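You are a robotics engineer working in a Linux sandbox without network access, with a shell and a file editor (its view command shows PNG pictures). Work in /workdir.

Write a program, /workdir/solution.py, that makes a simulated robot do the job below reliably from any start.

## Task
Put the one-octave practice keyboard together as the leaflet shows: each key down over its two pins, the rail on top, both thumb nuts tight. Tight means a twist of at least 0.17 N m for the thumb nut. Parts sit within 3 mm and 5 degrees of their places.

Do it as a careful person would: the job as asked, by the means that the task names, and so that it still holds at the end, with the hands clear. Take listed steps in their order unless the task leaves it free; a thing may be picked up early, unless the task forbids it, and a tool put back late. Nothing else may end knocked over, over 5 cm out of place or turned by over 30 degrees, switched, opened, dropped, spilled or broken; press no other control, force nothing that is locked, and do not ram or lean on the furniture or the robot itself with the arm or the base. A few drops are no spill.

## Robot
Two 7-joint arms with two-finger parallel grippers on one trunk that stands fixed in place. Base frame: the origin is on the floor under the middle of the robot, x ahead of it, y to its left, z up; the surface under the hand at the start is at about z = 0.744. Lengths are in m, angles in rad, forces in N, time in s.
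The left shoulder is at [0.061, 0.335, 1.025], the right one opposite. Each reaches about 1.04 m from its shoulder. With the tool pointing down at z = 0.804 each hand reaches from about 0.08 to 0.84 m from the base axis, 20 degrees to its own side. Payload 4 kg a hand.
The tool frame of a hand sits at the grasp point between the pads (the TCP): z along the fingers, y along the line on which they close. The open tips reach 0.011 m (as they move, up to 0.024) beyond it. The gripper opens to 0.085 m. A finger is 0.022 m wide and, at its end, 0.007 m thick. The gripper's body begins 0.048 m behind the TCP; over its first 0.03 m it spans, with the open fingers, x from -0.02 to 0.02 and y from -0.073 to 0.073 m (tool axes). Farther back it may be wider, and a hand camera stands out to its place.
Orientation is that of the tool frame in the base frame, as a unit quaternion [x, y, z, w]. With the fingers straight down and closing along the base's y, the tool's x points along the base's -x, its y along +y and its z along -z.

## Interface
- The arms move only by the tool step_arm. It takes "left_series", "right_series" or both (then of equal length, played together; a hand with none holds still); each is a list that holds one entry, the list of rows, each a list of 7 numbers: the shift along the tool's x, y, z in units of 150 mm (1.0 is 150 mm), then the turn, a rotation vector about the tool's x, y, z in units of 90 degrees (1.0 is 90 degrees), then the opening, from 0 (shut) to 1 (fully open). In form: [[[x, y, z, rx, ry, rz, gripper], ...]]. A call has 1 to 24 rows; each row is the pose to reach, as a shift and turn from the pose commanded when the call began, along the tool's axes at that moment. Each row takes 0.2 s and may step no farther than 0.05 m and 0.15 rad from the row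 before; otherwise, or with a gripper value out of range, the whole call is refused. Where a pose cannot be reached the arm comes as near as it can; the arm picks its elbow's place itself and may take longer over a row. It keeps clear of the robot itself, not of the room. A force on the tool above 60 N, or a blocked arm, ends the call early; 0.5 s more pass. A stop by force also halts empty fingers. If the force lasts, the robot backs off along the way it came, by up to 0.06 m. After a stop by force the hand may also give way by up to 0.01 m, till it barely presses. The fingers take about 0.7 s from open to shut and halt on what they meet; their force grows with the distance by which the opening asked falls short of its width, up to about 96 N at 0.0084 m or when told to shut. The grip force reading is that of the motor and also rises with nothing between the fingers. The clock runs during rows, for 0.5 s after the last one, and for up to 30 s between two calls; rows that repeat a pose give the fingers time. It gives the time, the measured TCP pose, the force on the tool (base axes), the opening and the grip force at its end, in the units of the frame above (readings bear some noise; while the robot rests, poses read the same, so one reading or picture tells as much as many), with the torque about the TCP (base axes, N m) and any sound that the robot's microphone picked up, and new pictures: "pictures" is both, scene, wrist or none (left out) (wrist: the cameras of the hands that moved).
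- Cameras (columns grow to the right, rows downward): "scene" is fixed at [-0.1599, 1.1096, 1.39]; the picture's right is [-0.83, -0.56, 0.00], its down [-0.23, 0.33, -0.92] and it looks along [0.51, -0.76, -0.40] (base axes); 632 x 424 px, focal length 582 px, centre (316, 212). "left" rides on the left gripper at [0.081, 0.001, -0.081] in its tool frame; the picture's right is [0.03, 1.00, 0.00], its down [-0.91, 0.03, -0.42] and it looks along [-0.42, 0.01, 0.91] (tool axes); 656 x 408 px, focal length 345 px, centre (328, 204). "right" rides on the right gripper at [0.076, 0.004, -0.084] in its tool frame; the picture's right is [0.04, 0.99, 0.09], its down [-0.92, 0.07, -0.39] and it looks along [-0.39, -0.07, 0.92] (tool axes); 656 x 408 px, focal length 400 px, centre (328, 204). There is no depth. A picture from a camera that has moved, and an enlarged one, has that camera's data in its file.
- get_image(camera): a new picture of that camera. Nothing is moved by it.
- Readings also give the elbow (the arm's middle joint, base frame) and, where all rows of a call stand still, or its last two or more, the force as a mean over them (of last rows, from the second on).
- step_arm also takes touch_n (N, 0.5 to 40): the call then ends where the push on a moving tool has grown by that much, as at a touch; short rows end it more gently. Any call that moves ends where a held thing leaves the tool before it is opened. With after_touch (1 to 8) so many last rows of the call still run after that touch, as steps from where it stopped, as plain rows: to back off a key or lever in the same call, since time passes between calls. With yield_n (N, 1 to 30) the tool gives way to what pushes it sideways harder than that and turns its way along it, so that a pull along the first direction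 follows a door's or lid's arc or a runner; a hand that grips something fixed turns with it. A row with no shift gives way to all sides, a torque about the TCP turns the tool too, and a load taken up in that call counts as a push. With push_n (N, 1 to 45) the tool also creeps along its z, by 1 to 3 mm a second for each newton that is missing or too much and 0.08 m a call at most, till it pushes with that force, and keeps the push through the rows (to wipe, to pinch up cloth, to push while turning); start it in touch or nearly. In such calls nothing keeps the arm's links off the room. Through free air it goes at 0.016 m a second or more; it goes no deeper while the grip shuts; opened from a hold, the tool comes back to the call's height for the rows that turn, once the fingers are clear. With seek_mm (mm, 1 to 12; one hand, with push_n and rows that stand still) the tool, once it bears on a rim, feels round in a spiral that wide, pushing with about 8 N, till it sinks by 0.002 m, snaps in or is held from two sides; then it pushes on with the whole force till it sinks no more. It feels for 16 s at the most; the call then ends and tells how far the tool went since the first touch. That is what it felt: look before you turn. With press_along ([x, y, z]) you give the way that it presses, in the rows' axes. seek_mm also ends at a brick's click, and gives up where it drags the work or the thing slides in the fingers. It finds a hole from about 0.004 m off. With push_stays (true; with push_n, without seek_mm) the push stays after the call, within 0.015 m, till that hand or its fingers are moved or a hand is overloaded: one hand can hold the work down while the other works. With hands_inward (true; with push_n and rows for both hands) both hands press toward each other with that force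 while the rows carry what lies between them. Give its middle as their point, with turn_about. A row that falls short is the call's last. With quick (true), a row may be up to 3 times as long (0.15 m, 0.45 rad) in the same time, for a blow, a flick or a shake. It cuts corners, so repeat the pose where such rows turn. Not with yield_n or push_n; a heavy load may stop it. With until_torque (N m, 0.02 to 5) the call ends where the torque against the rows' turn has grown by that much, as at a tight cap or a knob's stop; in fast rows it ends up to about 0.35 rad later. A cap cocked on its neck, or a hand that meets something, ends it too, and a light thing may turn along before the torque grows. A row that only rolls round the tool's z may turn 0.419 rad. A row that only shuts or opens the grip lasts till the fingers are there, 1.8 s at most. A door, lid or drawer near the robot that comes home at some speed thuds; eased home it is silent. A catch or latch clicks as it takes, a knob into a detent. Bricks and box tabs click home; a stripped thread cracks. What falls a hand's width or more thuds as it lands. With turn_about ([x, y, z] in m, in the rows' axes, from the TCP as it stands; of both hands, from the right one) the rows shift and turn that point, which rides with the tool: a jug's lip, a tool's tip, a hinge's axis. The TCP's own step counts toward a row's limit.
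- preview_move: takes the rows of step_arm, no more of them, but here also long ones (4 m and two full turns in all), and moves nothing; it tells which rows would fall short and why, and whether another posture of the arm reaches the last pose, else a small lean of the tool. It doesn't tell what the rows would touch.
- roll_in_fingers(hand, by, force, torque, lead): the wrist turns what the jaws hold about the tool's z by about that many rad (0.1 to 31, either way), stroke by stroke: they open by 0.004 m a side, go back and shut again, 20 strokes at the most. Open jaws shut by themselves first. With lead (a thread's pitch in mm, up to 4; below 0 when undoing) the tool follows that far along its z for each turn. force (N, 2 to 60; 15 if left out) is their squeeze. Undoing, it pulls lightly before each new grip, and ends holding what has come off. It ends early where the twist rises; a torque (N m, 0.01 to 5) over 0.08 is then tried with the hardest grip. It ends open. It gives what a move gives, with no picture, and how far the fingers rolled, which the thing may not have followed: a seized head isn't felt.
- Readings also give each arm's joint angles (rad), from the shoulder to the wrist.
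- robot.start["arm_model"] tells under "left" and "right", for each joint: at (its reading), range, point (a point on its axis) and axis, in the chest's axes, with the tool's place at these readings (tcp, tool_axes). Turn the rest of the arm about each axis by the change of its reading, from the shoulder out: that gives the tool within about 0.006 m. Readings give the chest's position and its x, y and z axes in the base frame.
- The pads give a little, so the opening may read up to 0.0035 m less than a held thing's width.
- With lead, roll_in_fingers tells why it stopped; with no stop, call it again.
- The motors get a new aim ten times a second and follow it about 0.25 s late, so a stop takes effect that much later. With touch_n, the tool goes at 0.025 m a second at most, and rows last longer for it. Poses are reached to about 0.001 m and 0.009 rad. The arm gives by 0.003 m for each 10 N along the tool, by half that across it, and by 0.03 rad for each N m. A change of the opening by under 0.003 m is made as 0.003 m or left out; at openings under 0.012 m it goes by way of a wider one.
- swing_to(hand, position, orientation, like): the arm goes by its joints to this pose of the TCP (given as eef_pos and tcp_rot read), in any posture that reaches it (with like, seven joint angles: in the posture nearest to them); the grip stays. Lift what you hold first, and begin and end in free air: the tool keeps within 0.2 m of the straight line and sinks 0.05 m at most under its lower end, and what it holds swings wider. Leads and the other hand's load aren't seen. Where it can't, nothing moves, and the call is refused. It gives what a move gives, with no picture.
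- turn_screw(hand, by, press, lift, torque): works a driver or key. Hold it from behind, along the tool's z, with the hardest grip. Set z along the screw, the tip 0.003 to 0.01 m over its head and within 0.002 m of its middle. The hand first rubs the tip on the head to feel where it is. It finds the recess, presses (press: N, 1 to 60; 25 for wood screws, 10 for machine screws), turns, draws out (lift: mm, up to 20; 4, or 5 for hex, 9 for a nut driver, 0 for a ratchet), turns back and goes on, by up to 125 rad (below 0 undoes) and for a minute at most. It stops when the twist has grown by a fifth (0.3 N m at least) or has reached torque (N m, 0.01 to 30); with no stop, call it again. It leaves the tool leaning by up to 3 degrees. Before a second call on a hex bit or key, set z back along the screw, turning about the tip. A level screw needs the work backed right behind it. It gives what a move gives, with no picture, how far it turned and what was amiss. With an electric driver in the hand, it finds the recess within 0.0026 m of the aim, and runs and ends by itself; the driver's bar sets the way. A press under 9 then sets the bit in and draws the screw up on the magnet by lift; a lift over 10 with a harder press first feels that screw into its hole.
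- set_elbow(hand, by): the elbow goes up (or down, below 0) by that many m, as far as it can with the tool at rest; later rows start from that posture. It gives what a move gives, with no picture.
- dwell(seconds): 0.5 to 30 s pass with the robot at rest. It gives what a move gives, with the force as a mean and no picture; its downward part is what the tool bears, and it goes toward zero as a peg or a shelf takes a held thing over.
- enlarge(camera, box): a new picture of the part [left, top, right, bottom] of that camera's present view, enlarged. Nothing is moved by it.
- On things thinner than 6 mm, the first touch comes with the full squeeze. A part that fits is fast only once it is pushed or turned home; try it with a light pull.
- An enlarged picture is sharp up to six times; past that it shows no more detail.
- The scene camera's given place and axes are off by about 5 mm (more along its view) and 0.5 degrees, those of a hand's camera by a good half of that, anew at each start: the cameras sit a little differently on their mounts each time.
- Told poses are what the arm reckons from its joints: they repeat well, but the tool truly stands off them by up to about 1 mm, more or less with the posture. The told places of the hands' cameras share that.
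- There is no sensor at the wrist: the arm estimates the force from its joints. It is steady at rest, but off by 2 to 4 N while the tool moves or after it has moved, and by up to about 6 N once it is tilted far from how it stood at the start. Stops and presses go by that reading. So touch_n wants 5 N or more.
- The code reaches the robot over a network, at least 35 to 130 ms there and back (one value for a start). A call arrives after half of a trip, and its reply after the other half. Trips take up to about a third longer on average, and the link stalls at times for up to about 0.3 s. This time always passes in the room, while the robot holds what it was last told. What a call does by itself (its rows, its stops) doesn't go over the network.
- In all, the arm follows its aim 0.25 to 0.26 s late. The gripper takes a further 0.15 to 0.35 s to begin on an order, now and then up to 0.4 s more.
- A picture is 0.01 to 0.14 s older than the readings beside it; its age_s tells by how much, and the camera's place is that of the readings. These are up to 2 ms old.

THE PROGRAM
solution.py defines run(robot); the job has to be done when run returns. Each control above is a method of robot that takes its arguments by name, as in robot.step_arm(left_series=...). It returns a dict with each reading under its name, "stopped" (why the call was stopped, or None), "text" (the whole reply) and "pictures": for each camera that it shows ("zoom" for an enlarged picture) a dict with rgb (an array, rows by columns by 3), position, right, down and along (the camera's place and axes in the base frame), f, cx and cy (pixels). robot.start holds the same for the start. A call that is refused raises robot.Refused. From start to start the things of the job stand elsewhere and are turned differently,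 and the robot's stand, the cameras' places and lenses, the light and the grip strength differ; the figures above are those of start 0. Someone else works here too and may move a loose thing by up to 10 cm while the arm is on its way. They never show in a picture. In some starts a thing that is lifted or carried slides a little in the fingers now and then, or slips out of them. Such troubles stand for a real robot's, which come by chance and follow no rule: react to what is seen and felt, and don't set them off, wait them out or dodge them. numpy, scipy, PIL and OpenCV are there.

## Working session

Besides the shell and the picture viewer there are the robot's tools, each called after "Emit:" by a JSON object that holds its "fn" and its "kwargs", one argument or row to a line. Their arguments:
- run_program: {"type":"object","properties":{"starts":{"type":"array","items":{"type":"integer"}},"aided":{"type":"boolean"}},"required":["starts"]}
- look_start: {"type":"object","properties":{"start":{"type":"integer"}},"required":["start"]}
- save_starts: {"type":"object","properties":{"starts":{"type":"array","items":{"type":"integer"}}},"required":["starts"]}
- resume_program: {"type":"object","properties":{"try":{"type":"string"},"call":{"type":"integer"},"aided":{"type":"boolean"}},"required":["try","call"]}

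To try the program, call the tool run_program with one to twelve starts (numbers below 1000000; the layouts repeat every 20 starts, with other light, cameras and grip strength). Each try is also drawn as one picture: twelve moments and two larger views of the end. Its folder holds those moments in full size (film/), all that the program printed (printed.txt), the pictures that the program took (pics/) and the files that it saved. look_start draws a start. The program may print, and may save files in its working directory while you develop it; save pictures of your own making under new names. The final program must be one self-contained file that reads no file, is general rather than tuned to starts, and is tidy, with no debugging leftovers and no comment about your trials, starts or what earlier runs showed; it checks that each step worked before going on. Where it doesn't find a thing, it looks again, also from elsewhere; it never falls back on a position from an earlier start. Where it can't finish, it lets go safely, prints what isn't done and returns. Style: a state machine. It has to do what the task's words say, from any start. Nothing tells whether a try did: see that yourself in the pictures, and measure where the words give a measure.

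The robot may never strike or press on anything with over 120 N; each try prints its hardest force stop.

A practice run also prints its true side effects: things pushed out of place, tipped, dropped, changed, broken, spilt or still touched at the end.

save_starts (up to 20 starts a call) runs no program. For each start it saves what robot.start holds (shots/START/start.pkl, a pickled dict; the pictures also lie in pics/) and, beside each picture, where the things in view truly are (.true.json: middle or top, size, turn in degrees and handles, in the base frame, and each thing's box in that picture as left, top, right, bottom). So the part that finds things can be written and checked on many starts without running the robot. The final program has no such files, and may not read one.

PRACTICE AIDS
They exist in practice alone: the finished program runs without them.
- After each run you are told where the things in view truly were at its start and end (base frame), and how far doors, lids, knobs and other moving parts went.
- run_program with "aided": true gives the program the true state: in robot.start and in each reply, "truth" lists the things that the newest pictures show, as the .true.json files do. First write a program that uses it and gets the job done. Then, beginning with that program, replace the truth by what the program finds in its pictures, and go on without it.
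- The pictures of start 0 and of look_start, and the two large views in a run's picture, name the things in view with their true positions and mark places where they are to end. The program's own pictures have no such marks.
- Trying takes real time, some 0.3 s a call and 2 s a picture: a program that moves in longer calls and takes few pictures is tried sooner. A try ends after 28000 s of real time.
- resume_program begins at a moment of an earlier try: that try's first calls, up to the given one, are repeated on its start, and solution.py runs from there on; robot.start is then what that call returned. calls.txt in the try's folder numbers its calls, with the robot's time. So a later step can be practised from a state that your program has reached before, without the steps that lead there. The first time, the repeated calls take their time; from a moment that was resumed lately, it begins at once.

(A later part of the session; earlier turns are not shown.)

```bash
cd /workdir && cat src/20_view.py src/25_find.py
```

```text
# ---------------------------------------------------------------------------------------- pictures

# For each material the mean and the spread of log(red / green), log(blue / green) and log(brightness).
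LOOKS = np.float32([[0.16, -0.30, 0.05, 0.07, 0.12, 0.20], [0.00, -0.01, 0.33, 0.05, 0.05, 0.18],
                    [-0.02, 0.03, -0.90, 0.06, 0.07, 0.40], [0.20, -0.11, -0.48, 0.08, 0.09, 0.22],
                    [0.18, -0.98, 0.14, 0.09, 0.27, 0.22], [0.75, 0.07, -0.70, 0.17, 0.13, 0.28],
                    [0.27, -0.50, -0.90, 0.11, 0.20, 0.40], [-0.25, 0.18, -0.20, 0.13, 0.12, 0.30]])


def fingertip(gap):
    """How far the fingertips reach beyond the TCP at this opening."""
    return 0.024 - 0.013 * ((gap - 0.01) / 0.075) ** 2


def finger_boxes(gap):
    """Pads, finger backs and links as boxes (low corner, high corner) in the tool frame."""
    boxes = np.array([[(-11, 0, -40), (11, 7.5, 0)], [(-8, 7, -45), (8, 15, -7)],
                      [(-15, 0, -70), (15, 33, -42)], [(-20, 0, -130), (20, 58, -68)]]) * MM
    boxes += [0, gap / 2, fingertip(gap)]
    return np.concatenate([boxes, np.sort(boxes * [1, -1, 1], axis=1)])


def sample(image, pixels, how=cv2.INTER_LINEAR):
    """The image's values at an array of pixel positions."""
    flat = pixels.reshape(-1, 2).astype(np.float32)
    grid = np.resize(flat, (len(flat) // 512 + 1, 512, 2))
    values = cv2.remap(image, grid, None, how, borderMode=cv2.BORDER_REPLICATE)
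    return values.reshape(-1, *image.shape[2:])[:len(flat)].reshape(pixels.shape[:-1] + image.shape[2:])


def told_pose(picture):
    axes = np.transpose([picture["right"], picture["down"], picture["along"]])
    return Pose(Rotation.from_matrix(axes).as_matrix(), picture["position"])


class Camera:
    """A hand camera: its told place on the tool, and how it truly sits against that."""

    def __init__(self, mount):
        self.mount, self.error = mount, Pose()


class View:
    """One picture of a hand camera."""

    def __init__(self, picture, camera, gap):
        self.camera, self.gap, self.told = camera, gap, told_pose(picture)
        self.f, self.centre = picture["f"], np.array([picture["cx"], picture["cy"]]) - 0.5
        self.image = cv2.GaussianBlur(np.float32(picture["rgb"]), (0, 0), 0.7)
        self.level = np.percentile(self.image.mean(2), 75)
        self.place()

    def place(self, nudge=np.zeros(6)):
        """Sets the camera's pose from its calibration, and masks the fingers and the border."""
        self.pose = (self.told @ self.camera.error).plus(nudge)
        self.tool = self.pose @ (self.camera.mount @ self.camera.error).inv()
        self.free = np.zeros(self.image.shape[:2], np.uint8)
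        self.free[3:-3, 3:-3] = 1
        for box in finger_boxes(self.gap):
            corners = np.array(list(itertools.product(*(box + [[-0.7 * MM], [0.7 * MM]]).T)))
            pixels = self.project(self.tool(corners))[0]
            cv2.fillConvexPoly(self.free, cv2.convexHull(np.int32(pixels)), 0)

    @cached_property
    def materials(self):
        """For each material, a map of how well the pixels agree with it, from -1 to 1."""
        red, green, blue = np.log((self.image + 12) / np.float32(self.level + 12)).transpose(2, 0, 1)
        colour = np.array([red - green, blue - green, (red + green) / 2])
        odds = np.array([(1 + (((colour - look[:3]) / look[3:]) ** 2).sum(0) / 8) ** -5.5 / look[3:].prod() ** 0.6
                         for look in LOOKS[:, :, None, None]])
        return 2 * (odds / odds.sum(0)) ** 0.35 - 1

    @cached_property
    def grain(self):
        """Edge strength and direction at each pixel, as a complex number with twice the edge's angle."""
        slope = cv2.Sobel(self.image, -1, 1, 0) + 1j * cv2.Sobel(self.image, -1, 0, 1)
        return -(slope ** 2).sum(2) / ((np.abs(slope) ** 2).sum(2) + np.float32(0.5 * self.level) ** 2)

    def project(self, points):
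        local = (points - self.pose.p) @ self.pose.R
        depth = np.maximum(local[..., 2], 0.005)
        return local[..., :2] * (self.f / depth)[..., None] + self.centre, depth

    def rays(self, pixels):
        flat = (pixels - self.centre) / self.f
        return np.concatenate([flat, np.ones_like(flat[..., :1])], axis=-1) @ self.pose.R.T

    def on_level(self, pixels, z):
        rays = self.rays(pixels)
        return self.pose.p + rays * (z - self.pose.p[2]) / np.minimum(rays[..., 2:], -0.05)

    def shows(self, points, parts=()):
        seen = sample(self.free, self.project(points)[0], cv2.INTER_NEAREST) > 0
        for part in parts:
            seen[seen] = ~part.hides(points[seen], self.pose.p)
        return seen


def visible_edges(part, view, others=()):
    """The part's edge points that the view shows, and the edges' directions there."""
    points, along, face, other_face, radius = np.split(part.shape.edges, [3, 6, 9, 12], axis=1)
    sight = unit(part.pose.inv()(view.pose.p) / part.scale - points)
    facing = np.maximum((sight * face).sum(1), (sight * other_face).sum(1)) > 0.1
    points = part.pose((points + radius * unit(np.cross(along, sight))) * part.scale)[facing]
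    seen = view.shows(points, [part, *others])
    return points[seen], along[facing][seen] @ part.pose.R.T


def visible_spots(part, view, others=()):
    """The part's spots that the view shows, and their materials. In the shade only black can be told."""
    spots, face, material = np.split(part.shape.spots, [3, 6], axis=1)
    spots, face = part.pose(spots * part.scale), face @ part.pose.R.T
    telling = (face[:, 2] > 0.5) | (material[:, 0] == BLACK)
    seen = telling & ((unit(view.pose.p - spots) * face).sum(1) > 0.25) & view.shows(spots, [part, *others])
    return spots[seen], material[seen, 0].astype(int)


def match_edges(part, view, reach, others=()):
    """Looks for the part's edges within reach of where they should show.

    Gives the edge points, how their offsets change as they move (pixels per m), their offsets
    (pixels) and weights, which are 0 where no edge shows.
    """
    points, along = visible_edges(part, view, others)
    if not len(points):
        return points, points, np.zeros(0), np.zeros(0)
    pixels, depth = view.project(points)
    tangent = unit(view.project(points + along * 1e-4)[0] - pixels)
    normal = tangent[:, ::-1] * [1, -1]
    slope = np.c_[normal * view.f, -((pixels - view.centre) * normal).sum(1)] @ view.pose.R.T / depth[:, None]
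    span = np.clip(reach * view.f / depth, 1.2, 30)
    steps = np.arange(-int(2.5 * span.max()) - 2, int(2.5 * span.max()) + 3) / 2
    line = pixels[:, None] + steps[:, None] * normal[:, None]
    profile = sum(sample(view.image, line + k * tangent[:, None], cv2.INTER_CUBIC) for k in (-0.7, 0.7)) / 2
    contrast = np.linalg.norm(profile[:, 2:] - profile[:, :-2], axis=2) / view.level
    before, here, after, steps = contrast[:, :-2], contrast[:, 1:-1], contrast[:, 2:], steps[2:-2]
    peak = (here > before) & (here >= after) & (here > 0.035) & (sample(view.free, line[:, 2:-2]) > 0)
    merit = peak * np.sqrt(here) * np.exp(-(steps / span[:, None]) ** 2)
    best = np.arange(len(points)), merit.argmax(1)
    offset = steps[best[1]] + 0.25 * (before - after)[best] / np.minimum((before - 2 * here + after)[best], -1e-6)
    weight = peak[best] * np.minimum(here[best] / 0.15, 1) / (np.maximum(span / 3, 0.5) ** 2 + offset ** 2)
    return points, slope, np.where(peak[best], offset, 99.0), weight


def fit(part, views, reaches, leeway, others=(), guess=None):
    """The part moved so that its edges lie on those in the views.

    The reaches (mm) narrow from round to round; leeway tells how far it may shift (mm) and turn
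    (mrad) from the guess, along and about the base axes.
    """
    guess, stiffness = guess or part.pose, mm(*leeway) ** -2
    for reach in mm(*reaches):
        normal, pull = np.diag(stiffness), stiffness * guess.minus(part.pose)
        for view in views:
            points, slope, offset, weight = match_edges(part, view, reach, others)
            rows = np.c_[slope, np.cross(points - part.pose.p, slope)]
            normal += rows.T @ (rows * weight[:, None]) / 4
            pull += rows.T @ (weight * offset) / 4
        part = part.at(part.pose.plus(np.linalg.solve(normal, pull)))
    return part


def support(part, views, others=()):
    """The share of the part's visible edge points that lie on an edge in the views."""
    hits = []
    for view in views:
        _, slope, offset, _ = match_edges(part, view, 0.7 * MM, others)
        hits.extend(np.abs(offset) < np.maximum(0.8, 0.45 * MM * np.linalg.norm(slope, axis=1)))
    return np.sum(hits) / (len(hits) + 10)


def likeness(part, view, R, p, others=()):
    """How well colours and edges in the view agree with the part at each of many poses like its own."""
    spots, materials = visible_spots(part, view, others)
    edges, along = visible_edges(part, view, others)
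    axes = np.float32(view.pose.R.T @ R).reshape(-1, 3)
    points = np.float32(part.pose.inv()(np.r_[spots, edges]))
    local = (axes @ points.T).reshape(len(R), 3, -1) + np.float32(view.pose.inv()(p))[:, :, None]
    flat = local[:, :2] / np.maximum(local[:, 2:], 0.005)
    height, width = view.free.shape
    column, row = (np.clip(flat[:, k] * view.f + float(view.centre[k] + 0.5), 0, size - 1).astype(int)
                   for k, size in enumerate((width, height)))
    index, count = row * width + column, len(spots)
    free = view.free.take(index)
    colours = view.materials.take(index[:, :count] + materials * height * width)
    way = (axes @ np.float32(along @ part.pose.R).T).reshape(len(R), 3, -1)
    way = way[:, :2] - way[:, 2:] * flat[:, :, count:]
    way = (way[:, 0] - 1j * way[:, 1]) ** 2
    lines = (view.grain.take(index[:, count:]) * way).real / (np.abs(way) + 1e-9)
    return ((colours * free[:, :count]).sum(1) / (count + 4)
            + 2 * (lines * free[:, count:]).sum(1) / (len(edges) + 20)) / 3


def search(part, views, spread, others=(), rounds=6):
    """The best of random poses near the part's, drawn ever closer (mm and mrad, along its own axes)."""
    spread, merit = mm(*spread), 0.0
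    for _ in range(rounds):
        steps = RANDOM.normal(size=(200, 6)) * spread * (RANDOM.random((200, 6)) < 0.7)
        steps[0] = 0
        R, p = part.pose.R @ turn(steps[:, 3:]), part.pose(steps[:, :3])
        merits = sum(likeness(part, view, R, p, others) for view in views)
        best = merits.argmax()
        part, merit, spread = part.at(Pose(R[best], p[best])), merits[best], spread * 0.7
    return part, merit


def calibrate(views, sightings):
    """Fits the frame's pose and scale together with how the cameras truly sit on the hands.

    The sightings are the frame as each view shows it by itself.
    """
    frame = sightings[0].at(Pose(turn(Z * heading(sightings[0].pose.R[:, 0])), sightings[0].pose.p))
    cameras = list(dict.fromkeys(view.camera for view in views))
    leeway = [(50, 50, 50, 1, 1, 200)] + [(4, 4, 4, 6, 6, 6)] * len(cameras) + [(0.4,) * 3 + (0.8,) * 3] * len(views)
    stiffness = np.r_[mm(*np.ravel(leeway)), 0.03] ** -2
    total = np.zeros(len(stiffness))
    sums = total[6:-1].reshape(-1, 6)
    for view, seen, nudge in zip(views, sightings, sums[len(cameras):]):
        nudge[:] = (frame.pose @ seen.pose.inv() @ view.pose).minus(view.told)
        view.place(nudge)
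    for reach in mm(1.5, 2, 2, 1.5, 1, 1, 1):
        normal, pull = np.diag(stiffness), -stiffness * total
        for k, view in enumerate(views):
            points, slope, offset, weight = match_edges(frame, view, reach)
            arm, lever = points - frame.pose.p, np.cross(points - view.pose.p, slope)
            rows = np.zeros((len(points), len(leeway), 6))
            rows[:, 0] = np.c_[slope, np.cross(arm, slope)]
            rows[:, 1 + cameras.index(view.camera)] = -np.c_[slope @ view.pose.R, lever @ view.pose.R]
            rows[:, 1 + len(cameras) + k] = -np.c_[slope, lever]
            rows = np.c_[rows.reshape(len(points), 6 * len(leeway)), (slope * arm).sum(1)]
            normal += rows.T @ (rows * weight[:, None]) / 10
            pull += rows.T @ (weight * offset) / 10
        step = np.linalg.solve(normal, pull)
        total += step
        frame = Part("frame", frame.pose.plus(step[:6]), frame.scale * (1 + step[-1]))
        for camera, error in zip(cameras, sums):
            camera.error = Pose().plus(error)
        for view, nudge in zip(views, sums[len(cameras):]):
            view.place(nudge)
    return frame


# ----------------------------------------------------------------------------------- finding parts

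def sure_from(part):
    """The quality from which a sighting counts. The plainer the part looks, the more it takes."""
    if part.name == "rail" and abs(part.pose.R[2, 2]) < 0.8:
        return 0.86
    return 0.66 if part.name in ("rail", "nut") else 0.62


def guesses(name, scale, view, roll, heights, count=4000):
    """Random poses that put the part's telltale material on pixels of it, and their likeness."""
    shape = SHAPES[name]
    odds = cv2.erode(np.maximum(view.materials[shape.telltale] - 0.2, 0) ** 2 * view.free, np.ones((3, 3)))
    patches = ndimage.label(odds)[0].ravel()
    odds = odds.ravel() / np.sqrt(np.bincount(patches)[patches] + 300) + 1e-12
    rows, columns = np.divmod(RANDOM.choice(len(odds), count, p=odds / odds.sum()), view.free.shape[1])
    grain = ndimage.uniform_filter(view.grain, 19)[rows, columns] ** 0.5
    pixels, z = np.c_[columns, rows], RANDOM.uniform(*heights, (count, 1))
    anchors = view.on_level(pixels, z)
    way = view.on_level(pixels + np.c_[grain.real, grain.imag], z) - anchors
    half_turns = RANDOM.choice({"frame": (0.5, 1.5), "nut": np.arange(0, 2, 0.125)}.get(name, (0, 1)), count)
    lying = turn(X * roll)
    R = turn(np.outer(heading(way.T) + RANDOM.normal(0, 0.03, count) + np.pi * half_turns, Z)) @ lying
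    spots = shape.spots[shape.spots[:, 6] == shape.telltale]
    upward = spots[:, 3:6] @ lying[2]
    p = anchors - np.einsum("nij,nj->ni", R, RANDOM.choice(spots[upward > upward.max() - 0.3, :3], count) * scale)
    model = Part(name, Pose(turn(Z * heading(view.pose.R[:, 0])) @ lying, view.on_level(view.centre, z.mean())), scale)
    return R, p, likeness(model, view, R, p)


def sight_frame(frame, view):
    """The frame as this view alone shows it, near where it is expected."""
    frame, _ = search(frame, [view], (8, 8, 12, 10, 10, 25), rounds=8)
    return fit(frame, [view], (3, 3, 2, 2, 1.5, 1, 1), (20, 20, 20, 20, 20, 50))


def find_frame(view, table):
    R, p, merits = guesses("frame", 1.0, view, 0, (table, table + 0.045))
    found = [sight_frame(Part("frame", Pose(R[k], p[k]), 1.0), view) for k in np.argsort(-merits)[:3]]
    return max(found, key=lambda frame: support(frame, [view]))


def find_board(side, frame, views):
    """The board on that side of the frame, or None if the views do not show it."""
    beside = Part("left_board" if side > 0 else "right_board", frame.pose @ Pose(p=mm(-30, 300 * side, 0)), frame.scale)
    if not in_sight(beside, views, frame):
        return None
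    found = [search(beside, views, (50, 40, 0, 0, 0, 150), [frame], rounds=10)[0] for _ in range(3)]
    found = [fit(board, views, (3, 2, 1.5, 1), (10, 10, 0.5, 1, 1, 50), [frame]) for board in found]
    board = max(found, key=lambda board: support(board, views, [frame]))
    return board if quality(board, views, [frame]) > 0.35 else None


def sticker_notes(key, views, others=()):
    """The notes that the colour of a white key's sticker may stand for: all, where no view shows it."""
    y = HEAD_Y[key.name]
    patch = np.array([key.point(STICKER_X + dx, y + dy, KEY_TOP) for dx in range(-4, 5) for dy in range(-4, 5)])
    plain = key.point(-115, y, KEY_TOP)
    tints = []
    for view in views:
        if unit(view.pose.p - plain) @ key.pose.R[:, 2] > 0.35 and view.shows(np.r_[patch, [plain]], others).all():
            tint = sample(view.image, view.project(patch)[0]) / sample(view.image + 1, view.project(plain)[0])
            tints.append(tint[np.argsort(np.ptp(tint, axis=1))[-25:]].mean(0))
    hue, saturation, _ = colorsys.rgb_to_hsv(*np.median(tints or [np.ones(3)], axis=0))
    return [note for note, own in STICKER_HUE.items() if saturation < 0.2 or abs(wrap(np.radians(own - 360 * hue))) < 0.7]


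def settle(part, views, others):
    """The part fitted closely from a rough pose, with its note if it is a white key, and the fit's quality."""
    spread = (4, 4, 4, 100, 100, 200) if part.name == "nut" else (8, 3, 3, 150, 30, 20)
    leeway = (6, 6, 6, 200, 200, 200)
    part, _ = search(part, views, spread, others, rounds=4)
    names = [part.name]
    if part.name in STICKER_HUE:
        names = sticker_notes(part, views, others)
    results = []
    for name in names:
        near, _ = search(Part(name, part.pose, part.scale), views, np.multiply(spread, 0.6), others, rounds=4)
        near = fit(near, views, (2, 1.5, 1, 1), leeway, others)
        results.append((near, quality(near, views, others)))
    return max(results, key=lambda result: result[1])


def refine(part, views, others):
    """The part fitted to close views. Its depth and its slope are the least sure, so several are tried."""
    tilt, depth = 1 if part.name == "nut" else 30, views[-1].tool.R[:, 2]
    hinge = np.cross(depth, part.pose.R[:, 0]) * tilt * MM
    starts = [search(part, views, (2, 2, 2, 0, 0, 5), others, rounds=3)[0]]
    starts += [part.at(part.pose.turned(hinge * slope).shifted(depth * deeper))
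               for slope in (0, -1.4, 1.4) for deeper in mm(0, -4, 4)]
    fits = [fit(start, views, (2, 2, 1.5, 1, 1, 0.7), (3, 3, 3, tilt, tilt, 30), others, part.pose) for start in starts]
    return max(fits, key=lambda fitted: support(fitted, views, others))


def colour_match(part, views, others, required=()):
    """How well each of the part's materials shows where it should, from 0 to 1."""
    agreement = {material: [] for material in required}
    for view in views:
        spots, materials = visible_spots(part, view, others)
        columns, rows = np.rint(view.project(spots)[0]).astype(int).T
        for material, value in zip(materials, view.materials[materials, rows, columns]):
            agreement.setdefault(material, []).append((value + 1) / 2)
    return np.prod([min(1, 0.2 + 1.3 * np.mean(values)) if values else 0 for values in agreement.values()])


def quality(part, views, others):
    """How surely the views show the part at its place, by its edges and its colours, from 0 to 1."""
    return support(part, views, others) * colour_match(part, views, others, [part.shape.telltale])


def in_sight(part, views, frame):
    return max(view.shows(part.skin[::25], [frame]).mean() for view in views) > 0.7


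def rolled(part, roll):
    """The part lying on another face, with its upper face where it was."""
    core = part.shape.boxes[0] * part.scale
    R = turn(Z * heading(part.pose.R[:, 0] if part.name != "nut" else np.cross(Z, part.pose.R[:, 2]))) @ turn(X * roll)
    rise = (core[1] - core[0])[[np.abs(part.pose.R[2]).argmax(), np.abs(R[2]).argmax()]] @ [0.5, -0.5]
    return part.at(Pose(R, part.pose(core.mean(0)) - R @ core.mean(0) + Z * rise))


def squared_up(part):
    """A nut or the rail with its axes chosen the usual way; both look the same in several."""
    R = part.pose.R
    if part.name == "nut":
        axis = Z * np.sign(R[2, 2]) if abs(R[2, 2]) > 0.985 else R[:, 2]
        level = unit(np.cross(Z, axis) + 1e-6 * X)
        R = np.transpose([level, np.cross(axis, level), axis])
    elif part.name == "rail" and R[2, 2] < -0.7:
        R = R @ turn(X * np.pi)
    middle = part.shape.boxes[0].mean(0) * part.scale
    return part.at(Pose(R, part.pose(middle) - R @ middle))


def find_parts(name, frame, views, others, most):
    """Up to so many loose parts of one kind (any white key stands for all), and doubtful sightings of more."""
    table, shape, solids = frame.pose.p[2], SHAPES[name], [frame] + others
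    rolls = np.array({"rail": (0, 1), "nut": (0, 1, 2)}.get(name, (0, 1, -1, 2))) * np.pi / 2
    middle = shape.spots[shape.spots[:, 6] == shape.telltale, :3].mean(0) * frame.scale
    pool = []
    for view, roll in itertools.product(views, rolls):
        R, p, merits = guesses(name, frame.scale, view, roll, (table + 0.012, table + 0.07))
        pixels = view.project(R @ middle + p)[0]
        while merits.max() > 0.28:
            k = merits.argmax()
            pool.append((merits[k] * (1.7 if roll == 0 else 1), Part(name, Pose(R[k], p[k]), frame.scale), view, pixels[k]))
            merits[np.linalg.norm(pixels - pixels[k], axis=1) < 14] = 0
    sure, doubtful, tried = [], [], 0
    for _, part, view, pixel in sorted(pool, key=lambda entry: -entry[0])[:400]:
        if len(sure) >= most or tried >= len(sure) + 20:
            break
        if any(thing.hides(view.on_level(pixel[None], table), view.pose.p).all() for thing in sure + others):
            continue
        ray = view.rays(pixel)
        p = part.pose.p + np.outer(np.arange(0.005, 0.085, 0.002) + table - part.pose(middle)[2], ray / ray[2])
        R = np.repeat(part.pose.R[None], len(p), axis=0)
        best = sum(likeness(part, view, R, p) for view in views).argmax()
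        part = part.at(Pose(R[best], p[best]))
        if any(part.overlaps(thing, 0.5) for thing in sure + solids):
            continue
        tried += 1
        part, value = settle(part, views, solids)
        if value > 0.3 and (part.pose.R[2, 2] < 0.9 or value < 0.72):
            on_each_face = [settle(rolled(part, roll), views, solids) for roll in rolls]
            part, value = max([(part, value)] + on_each_face, key=lambda entry: entry[1])
        if not any(part.overlaps(thing, 0.15) for thing in sure + solids) and part.skin[:, 2].min() > table - 0.006:
            part = squared_up(part)
            part.certainty = value
            (sure if value > sure_from(part) and in_sight(part, views, frame) else doubtful).append(part)
    doubtful.sort(key=lambda part: -part.certainty)
    return sure, [part for part in doubtful if part.certainty > sure_from(part) - 0.27]
```

```bash
cd /workdir && cat src/30_hand.py src/40_grips.py
```

```text
# ------------------------------------------------------------------------------------------- hands

WRIST = 0.31
WIDEST = 0.085


class Setback(Exception):
    """Something did not go as expected, and the robot has to take stock again."""


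class Slip(Setback):
    """The held part has left the fingers."""


class Stuck(Setback):
    """The arm has run into a joint's limit."""


def facing_down(yaw, pitch=0.0):
    """Tool axes with the fingers down and the camera toward the heading; pitch raises its view."""
    return turn(Z * yaw) @ turn(Y * pitch) @ np.diag([1.0, -1.0, -1.0])


def plumb(tool):
    """The tool swung straight down under its wrist, at the same height."""
    hinge = np.cross(tool.R[:, 2], -Z)
    hanging = tool.turned(unit(hinge) * np.arccos(-tool.R[2, 2]), tool(-Z * WRIST))
    return Pose(hanging.R, [*hanging.p[:2], tool.p[2]])


class Hand:
    """One arm with its gripper and camera."""

    def __init__(self, robot, name):
        self.robot, self.name = robot, name
        self.side = 1 if name == "left" else -1
        self.shoulder = np.add(robot.start["arm_model"][name]["point"][1], robot.start["chest position"])
        self.home = Pose(facing_down(0), self.shoulder + [0.4, 0.22 * self.side, 0.055])
        self.read(robot.start)
        self.camera = Camera(self.pose.inv() @ told_pose(robot.start["pictures"][name]))
        self.opening, self.gripping = WIDEST, False

    def read(self, reply):
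        self.reply = reply
        self.pose = self.aim = Pose(Rotation.from_quat(reply[self.name + "_tcp_rot"]).as_matrix(),
                                    reply[self.name + "_eef_pos"])
        self.gap = reply[self.name + "_finger_gap"]
        self.joints = np.array(reply[self.name + "_joint angles"])

    def stretch(self, pose):
        return np.linalg.norm(pose(-Z * WRIST) - self.shoulder)

    def reaches(self, pose, stretch=0.71):
        """Whether the arm gets there with its elbow up and bent."""
        length = self.stretch(pose)
        if not 0.25 < length < stretch:
            return False
        along = (pose(-Z * WRIST) - self.shoulder) / length
        bend = np.arccos((0.314 ** 2 + length ** 2 - 0.421 ** 2) / (2 * 0.314 * length))
        forearm = along * np.cos(bend) - unit(Z - along * along[2]) * np.sin(bend)
        return forearm @ pose.R[:, 2] > np.cos(1.95)

    def play(self, poses, **options):
        """Runs through the poses in one call, and tells whether the tool got to the last one."""
        steps = [self.aim.inv() @ pose for pose in poses]
        rows = [[*step.p / 0.15, *rotvec(step.R) / (np.pi / 2), np.clip(self.opening / WIDEST, 0, 1)] for step in steps]
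        self.read(self.robot.step_arm(**{self.name + "_series": [np.array(rows).tolist()]}, **options))
        miss = self.pose.minus(poses[-1])
        arrived = not self.reply["stopped"] and np.linalg.norm(miss[:3]) < 0.005 and np.linalg.norm(miss[3:]) < 0.025
        if arrived and "push_n" not in options:
            self.aim = poses[-1].plus(0.35 * miss)
        if self.gripping and (self.gap < self.opening + 0.002 or "left the tool" in (self.reply["stopped"] or "")):
            self.gripping = False
            raise Slip("the part slipped out of the fingers")
        return arrived

    def path(self, goals, stride):
        """Poses along straight ways through the goals, turning the way round that the wrist allows."""
        poses, start, roll = [], self.aim, self.joints[6]
        for goal in goals:
            q = Rotation.from_matrix(goal.R @ start.R.T).as_quat()
            spin = wrap(2 * np.arctan2(q[2], q[3]))
            swept = wrap(heading(goal(-Z * WRIST) - self.shoulder) - heading(start(-Z * WRIST) - self.shoulder))
            if abs(spin) > 0.6 and abs(roll - self.side * (spin - swept)) > np.pi:
                spin += self.side * np.copysign(2 * np.pi, roll - self.side * (spin - swept))
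            tilt = rotvec(turn(-Z * spin) @ goal.R @ start.R.T)
            count = int(max(np.linalg.norm(goal.p - start.p) / stride, (abs(spin) + np.linalg.norm(tilt)) / 0.12)) + 1
            for t in np.arange(1, count + 1) / count:
                R = turn(Z * spin * t) @ turn(tilt * t) @ start.R
                wrist_straight = (R - (1 - t) * start.R - t * goal.R)[:, 2] * [WRIST, WRIST, 0]
                pose = Pose(R, start.p + (goal.p - start.p) * t + wrist_straight)
                step = pose.minus(poses[-1] if poses else start)
                poses += [pose.plus(-step / 2), pose] if np.linalg.norm(step[:3]) > 0.045 else [pose]
            start, roll = goal, roll - self.side * (spin - swept)
        return poses

    def move(self, *goals, stride=0.03, **options):
        poses = self.path(goals, stride)
        return all(self.play(poses[k:k + 24], **options) for k in range(0, len(poses), 24))

    def go(self, *goals, stride=0.03):
        """A move through free air that has to succeed."""
        for goal in goals:
            if np.abs(goal.minus(self.aim)).max() < 1e-4 or self.move(goal, stride=stride):
                continue
            if self.reply["stopped"] or not self.move(goal, stride=stride):
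                raise Setback(self.reply["stopped"]) if self.reply["stopped"] else Stuck("the arm does not get there")

    def swing(self, goal, **options):
        orientation = Rotation.from_matrix(goal.R).as_quat().tolist()
        self.read(self.robot.swing_to(hand=self.name, position=goal.p.tolist(), orientation=orientation, **options))

    @property
    def wound_up(self):
        """Whether the shoulder or the wrist is turned backward, which keeps the arm from reaching across."""
        return abs(self.joints[0]) > (1.7 if self.joints[1] > 0 else 1.0) or self.joints[5] < 0

    def unwind(self):
        """Goes home high above the table and takes the usual posture there.

        With the upper arm upright and the wrist straight, these joints turn while the tool hardly moves.
        """
        upright = Pose(self.home.R, self.shoulder + (self.home.p - self.shoulder) * [0.8, 0.8, 1])
        self.move(Pose(self.aim.R, [*self.aim.p[:2], self.home.p[2]]))
        if not self.move(upright) and self.pose.p[2] > self.home.p[2] - 0.05:
            self.swing(upright)
        self.go(upright)
        self.read(self.robot.set_elbow(hand=self.name, by=0.3))
        if self.joints[5] < 0:
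            wrist = upright(-Z * WRIST)
            hinge = unit(np.cross(wrist - self.shoulder, Z))
            self.go(upright.turned(hinge * (abs(self.joints[5]) - 0.2), wrist))
        self.swing(self.aim, like=[-0.5, 0.15, 0.0, self.joints[3], 0.0, abs(self.joints[5]), 0.5])
        self.go(self.home)

    def feel(self, goal, force=8):
        """Moves slowly until the goal or a touch, and gives the distance that is left."""
        self.move(goal, stride=0.005, touch_n=force)
        return np.linalg.norm(self.pose.p - goal.p)

    def set_fingers(self, opening):
        self.opening, self.gripping = opening, False
        self.play([self.aim] * 4)

    def squeeze(self, width):
        self.set_fingers(width - 0.0075)
        self.gripping = -0.0036 < self.gap - width < 0.0025
        return self.gripping

    def snap(self):
        self.play([self.aim], pictures="wrist")
        pictures = self.reply["pictures"] or self.robot.get_image(camera=self.name)["pictures"]
        return View(pictures[self.name], self.camera, self.gap)

    def viewpoint(self, target, distance, yaw, pitch=-0.3):
        """A pose within reach from which the camera shows the target."""
        R = facing_down(yaw, pitch)
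        pose = Pose(R, target - R @ self.camera.mount(unit(Z - 0.1 * Y) * distance))
        toward_shoulder = unit(np.cross(target - self.shoulder, Z))
        leaning = (pose.turned(toward_shoulder * angle, target) for angle in sorted(np.arange(-0.4, 0.8, 0.05), key=abs))
        return next((pose for pose in leaning if self.reaches(pose, 0.69)), None)


# ---------------------------------------------------------------------------------- choosing grips

Grip = namedtuple("Grip", "tool middle width")          # the tool and the fingertips' middle in the part's frame
Plan = namedtuple("Plan", "cost part hand grip taking opening seat")
PITCHES = (0, -0.15, 0.15, -0.3, 0.3, -0.45, 0.45, -0.6)
HAND_BOXES = np.array([[(-45, -64, -330), (45, 64, -78)], [(40, -35, -125), (108, 35, -62)]]) * MM


def hand_boxes(opening):
    return np.r_[HAND_BOXES, finger_boxes(opening)]


def is_clear(tool, opening, points, ground, room=1.2 * MM):
    """Whether the hand keeps off the points and the ground. The rounded backs of the fingers need no room."""
    boxes = hand_boxes(opening)
    lowest = tool.p[2] + (boxes * tool.R[2]).min(1).sum(1)
    if lowest[:2].min() < ground + 0.025 or lowest.min() < ground + 0.7 * MM:
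        return False
    points = tool.inv()(points)
    points = points[(points[:, 2] < fingertip(opening) + room) & (np.abs(points[:, 1]) < 0.11)]
    points = points[np.abs(points[:, 0]) < np.where(points[:, 2] < -0.06, 0.11, 0.022)]
    return (box_distance(points, boxes) > -0.5 * MM).all() and (box_distance(points, boxes[[2, 6]]) > room).all()


def bar_grips(part, quarters, best_x):
    """Grips across a key or the rail from so many quarter turns off its top, with their costs."""
    boxes = part.shape.boxes * part.scale
    front, rear = boxes[:, 0, 0].min(), boxes[:, 1, 0].max()
    for x, quarter in itertools.product(np.r_[np.linspace(front + 6 * MM, rear - 6 * MM, 24), best_x], quarters):
        across = 1 + quarter % 2
        under_pads = np.clip(x + mm(-14, 0, 14), front, rear)
        cuts = [boxes[(boxes[:, 0, 0] <= at) & (at <= boxes[:, 1, 0])] for at in under_pads]
        widths = [np.ptp(cut[:, :, across]) for cut in cuts]
        if np.ptp(widths) > 0.1 * MM:
            continue
        middle = (cuts[1][:, 0].min(0) + cuts[1][:, 1].max(0)) / 2
        middle = np.array([x, middle[1], middle[2] if across == 2 else boxes[0, 1, 2] / 2 + 0.5 * MM])
        for way, pitch in itertools.product((1, -1), PITCHES):
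            R = turn(X * quarter * np.pi / 2) @ facing_down(heading(X * way), pitch)
            cost = abs(x * way - best_x) * 15 if part.name == "rail" else abs(x - best_x) * 15 + 0.6 * (way < 0)
            yield cost + 3 * abs(pitch), Grip(Pose(R, middle - R[:, 2] * fingertip(widths[1])), middle, widths[1])


def nut_grips(part, pitches):
    """Grips across the nut's head, with their costs."""
    width = 2 * NUT_RADIUS * MM * part.scale
    for yaw, pitch, shy in itertools.product(np.arange(12) * np.pi / 6, pitches, mm(0, 2, 5.5)):
        R, middle = facing_down(yaw, pitch), mm(0, 0, (COLLAR + NUT_TOP) / 2) * part.scale
        tool = Pose(R, middle + R[:, 2] * (3.5 * MM - fingertip(width)) + part.pose.R[2] * shy)
        yield 3 * abs(pitch) + 0.1 * abs(wrap(yaw)) + 250 * shy, Grip(tool, middle, width)


def seating_grips(part):
    """The grips with which the part can be set in its place."""
    if part.name == "nut":
        return nut_grips(part, np.arange(-6, 7) * 0.15)
    return bar_grips(part, [0], 0.025 if part.name == "rail" else 0.035)


def release_height(tool, width, frame):
    """How far above this pose the hand can open without touching the keyboard, or None."""
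    near = frame.skin[np.linalg.norm(frame.skin - tool.p, axis=1) < 0.2]
    clear = (up for up in np.arange(0, 18, 0.5) * MM
             if is_clear(tool.shifted(Z * up), width + 0.005, near, frame.pose.p[2], 0.8 * MM)
             and is_clear(tool.shifted(Z * up), width, near, frame.pose.p[2], 0.8 * MM))
    return next(clear, None)


def usable_seat(hand, part, grip, seats, frame):
    """Of the equal seats (in the frame's own axes) one in which the hand can set the part, or None."""
    for seat in sorted(seats, key=lambda seat: -np.trace(frame.pose.R @ seat.R @ part.pose.R.T)):
        tool = frame.pose @ seat @ grip.tool
        if hand.reaches(tool) and hand.reaches(tool.shifted(Z * 0.07)):
            if release_height(tool, grip.width, frame) is not None:
                return seat
    return None


def ways_to_take(part, grips, hands, obstacles, variety):
    """Plans to take the part from where it lies, the cheapest first. The jaws may come at a slant."""
    points = np.concatenate([part.skin] + [thing.skin for thing in obstacles])
    points = points[box_distance(part.pose.inv()(points), part.shape.boxes) < 0.16]
    ground = part.skin[:, 2].min()
    slants = [0] if part.name == "nut" else [0, -0.2, 0.2, -0.4, 0.4]
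    options = [(cost + 5 * abs(slant) + narrow + variety * RANDOM.random(), grip, slant, spare)
               for cost, grip in grips if part.pose.R[2] @ grip.tool.R[:, 2] < -0.4
               for slant in slants for spare, narrow in ((0.011, 0), (0.007, 0.5), (0.0045, 1.5))]
    for cost, grip, slant, spare in sorted(options, key=lambda option: option[0]):
        taking = grip.tool.turned(X * slant, grip.middle)
        tool, opening = part.pose @ taking, grip.width + spare + 0.012 * abs(slant)
        able = [hand for hand in hands if hand.reaches(tool) and hand.reaches(tool.shifted(Z * 0.09))]
        if able and is_clear(tool, opening, points, ground):
            for hand in sorted(able, key=lambda hand: hand.stretch(tool)):
                yield Plan(cost, part, hand, grip, taking, opening, None)


def plan_direct(part, seats, hands, frame, others, variety):
    """A plan to take the part and seat it with one grip, or None."""
    for plan in ways_to_take(part, seating_grips(part), hands, [frame] + others, variety):
        seat = usable_seat(plan.hand, part, plan.grip, seats, frame)
        if seat is not None:
            return plan._replace(seat=seat)
    return None


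def plan_hand_over(giving, taker, seats, frame):
    """A plan for the other hand to take the part, with the part where the two hands meet; or None."""
    giver, place = giving.hand, np.array([min(frame.pose.p[0] - 0.06, 0.44), 0, frame.pose.p[2] + 0.15])
    in_the_way = giving.grip.tool(surface_points(hand_boxes(giving.grip.width + 0.012), 10 * MM))
    turns = [turn(Z * yaw) @ turn(X * roll) for yaw in np.arange(12) * np.pi / 6 for roll in np.arange(16) * np.pi / 8]
    for cost, grip in sorted(seating_grips(giving.part), key=lambda option: option[0]):
        if box_distance(grip.tool.inv()(in_the_way), hand_boxes(grip.width + 0.016)).min() < 0.025:
            continue
        seat = usable_seat(taker, giving.part, grip, seats, frame)
        pointing = np.transpose([giving.grip.tool.R[:, 2], grip.tool.R[:, 2]])
        easy = np.transpose([-0.7 * Z - Y * giver.side, -0.7 * Z - Y * taker.side])
        for R in sorted(turns, key=lambda R: -np.sum(R @ pointing * easy) - 0.01 * R[0, 0])[:8] if seat else ():
            part = giving.part.at(Pose(R, place - R @ (grip.middle + giving.grip.middle) / 2))
            tools = part.pose @ giving.grip.tool, part.pose @ grip.tool
            apart = (tools[0](-Z * WRIST) - tools[1](-Z * WRIST))[1] * giver.side > 0.25
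            if apart and giver.reaches(tools[0]) and taker.reaches(tools[1]):
                return Plan(cost, part, taker, grip, grip.tool, grip.width + 0.016, seat)
    return None


def plan_tip_over(plan, frame, others):
    """Where to set a nut down again so that it lies a quarter turn nearer to upright, or None."""
    nut, points = plan.part, np.concatenate([thing.skin for thing in [frame] + others])
    hinge, middle, ground = (nut.pose @ plan.grip.tool).R[:, 1], nut.pose(plan.grip.middle), nut.skin[:, 2].min()
    for way in (1, -1):
        tipped = nut.at(nut.pose.turned(hinge * way * np.pi / 2, middle))
        rest = tipped.pose.shifted(Z * (ground - tipped.skin[:, 2].min()))
        tool = rest @ plan.grip.tool
        if rest.R[2, 2] > nut.pose.R[2, 2] + 0.7 and plan.hand.reaches(tool) and is_clear(tool, plan.opening, points, ground):
            return rest
    return None


def free_place(part, hand, hold, frame, others):
    """Where to put a held part aside: where it came from, or else on the emptiest spot beside the frame."""
    spots = [frame.pose @ Pose(p=mm(20, y * hand.side, 20)) for y in range(150, 420, 10)]
    if part.skin[:, 2].min() < frame.pose.p[2] + 0.02:
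        spots.insert(0, part.pose)

    def room(spot):
        points = part.at(spot).skin[::5]
        nearest = min(box_distance(thing.pose.inv()(points), thing.shape.boxes).min() for thing in [frame] + others)
        return hand.reaches(spot @ hold), nearest + (spot is part.pose and nearest > 0.003)

    return max(spots, key=room)
```

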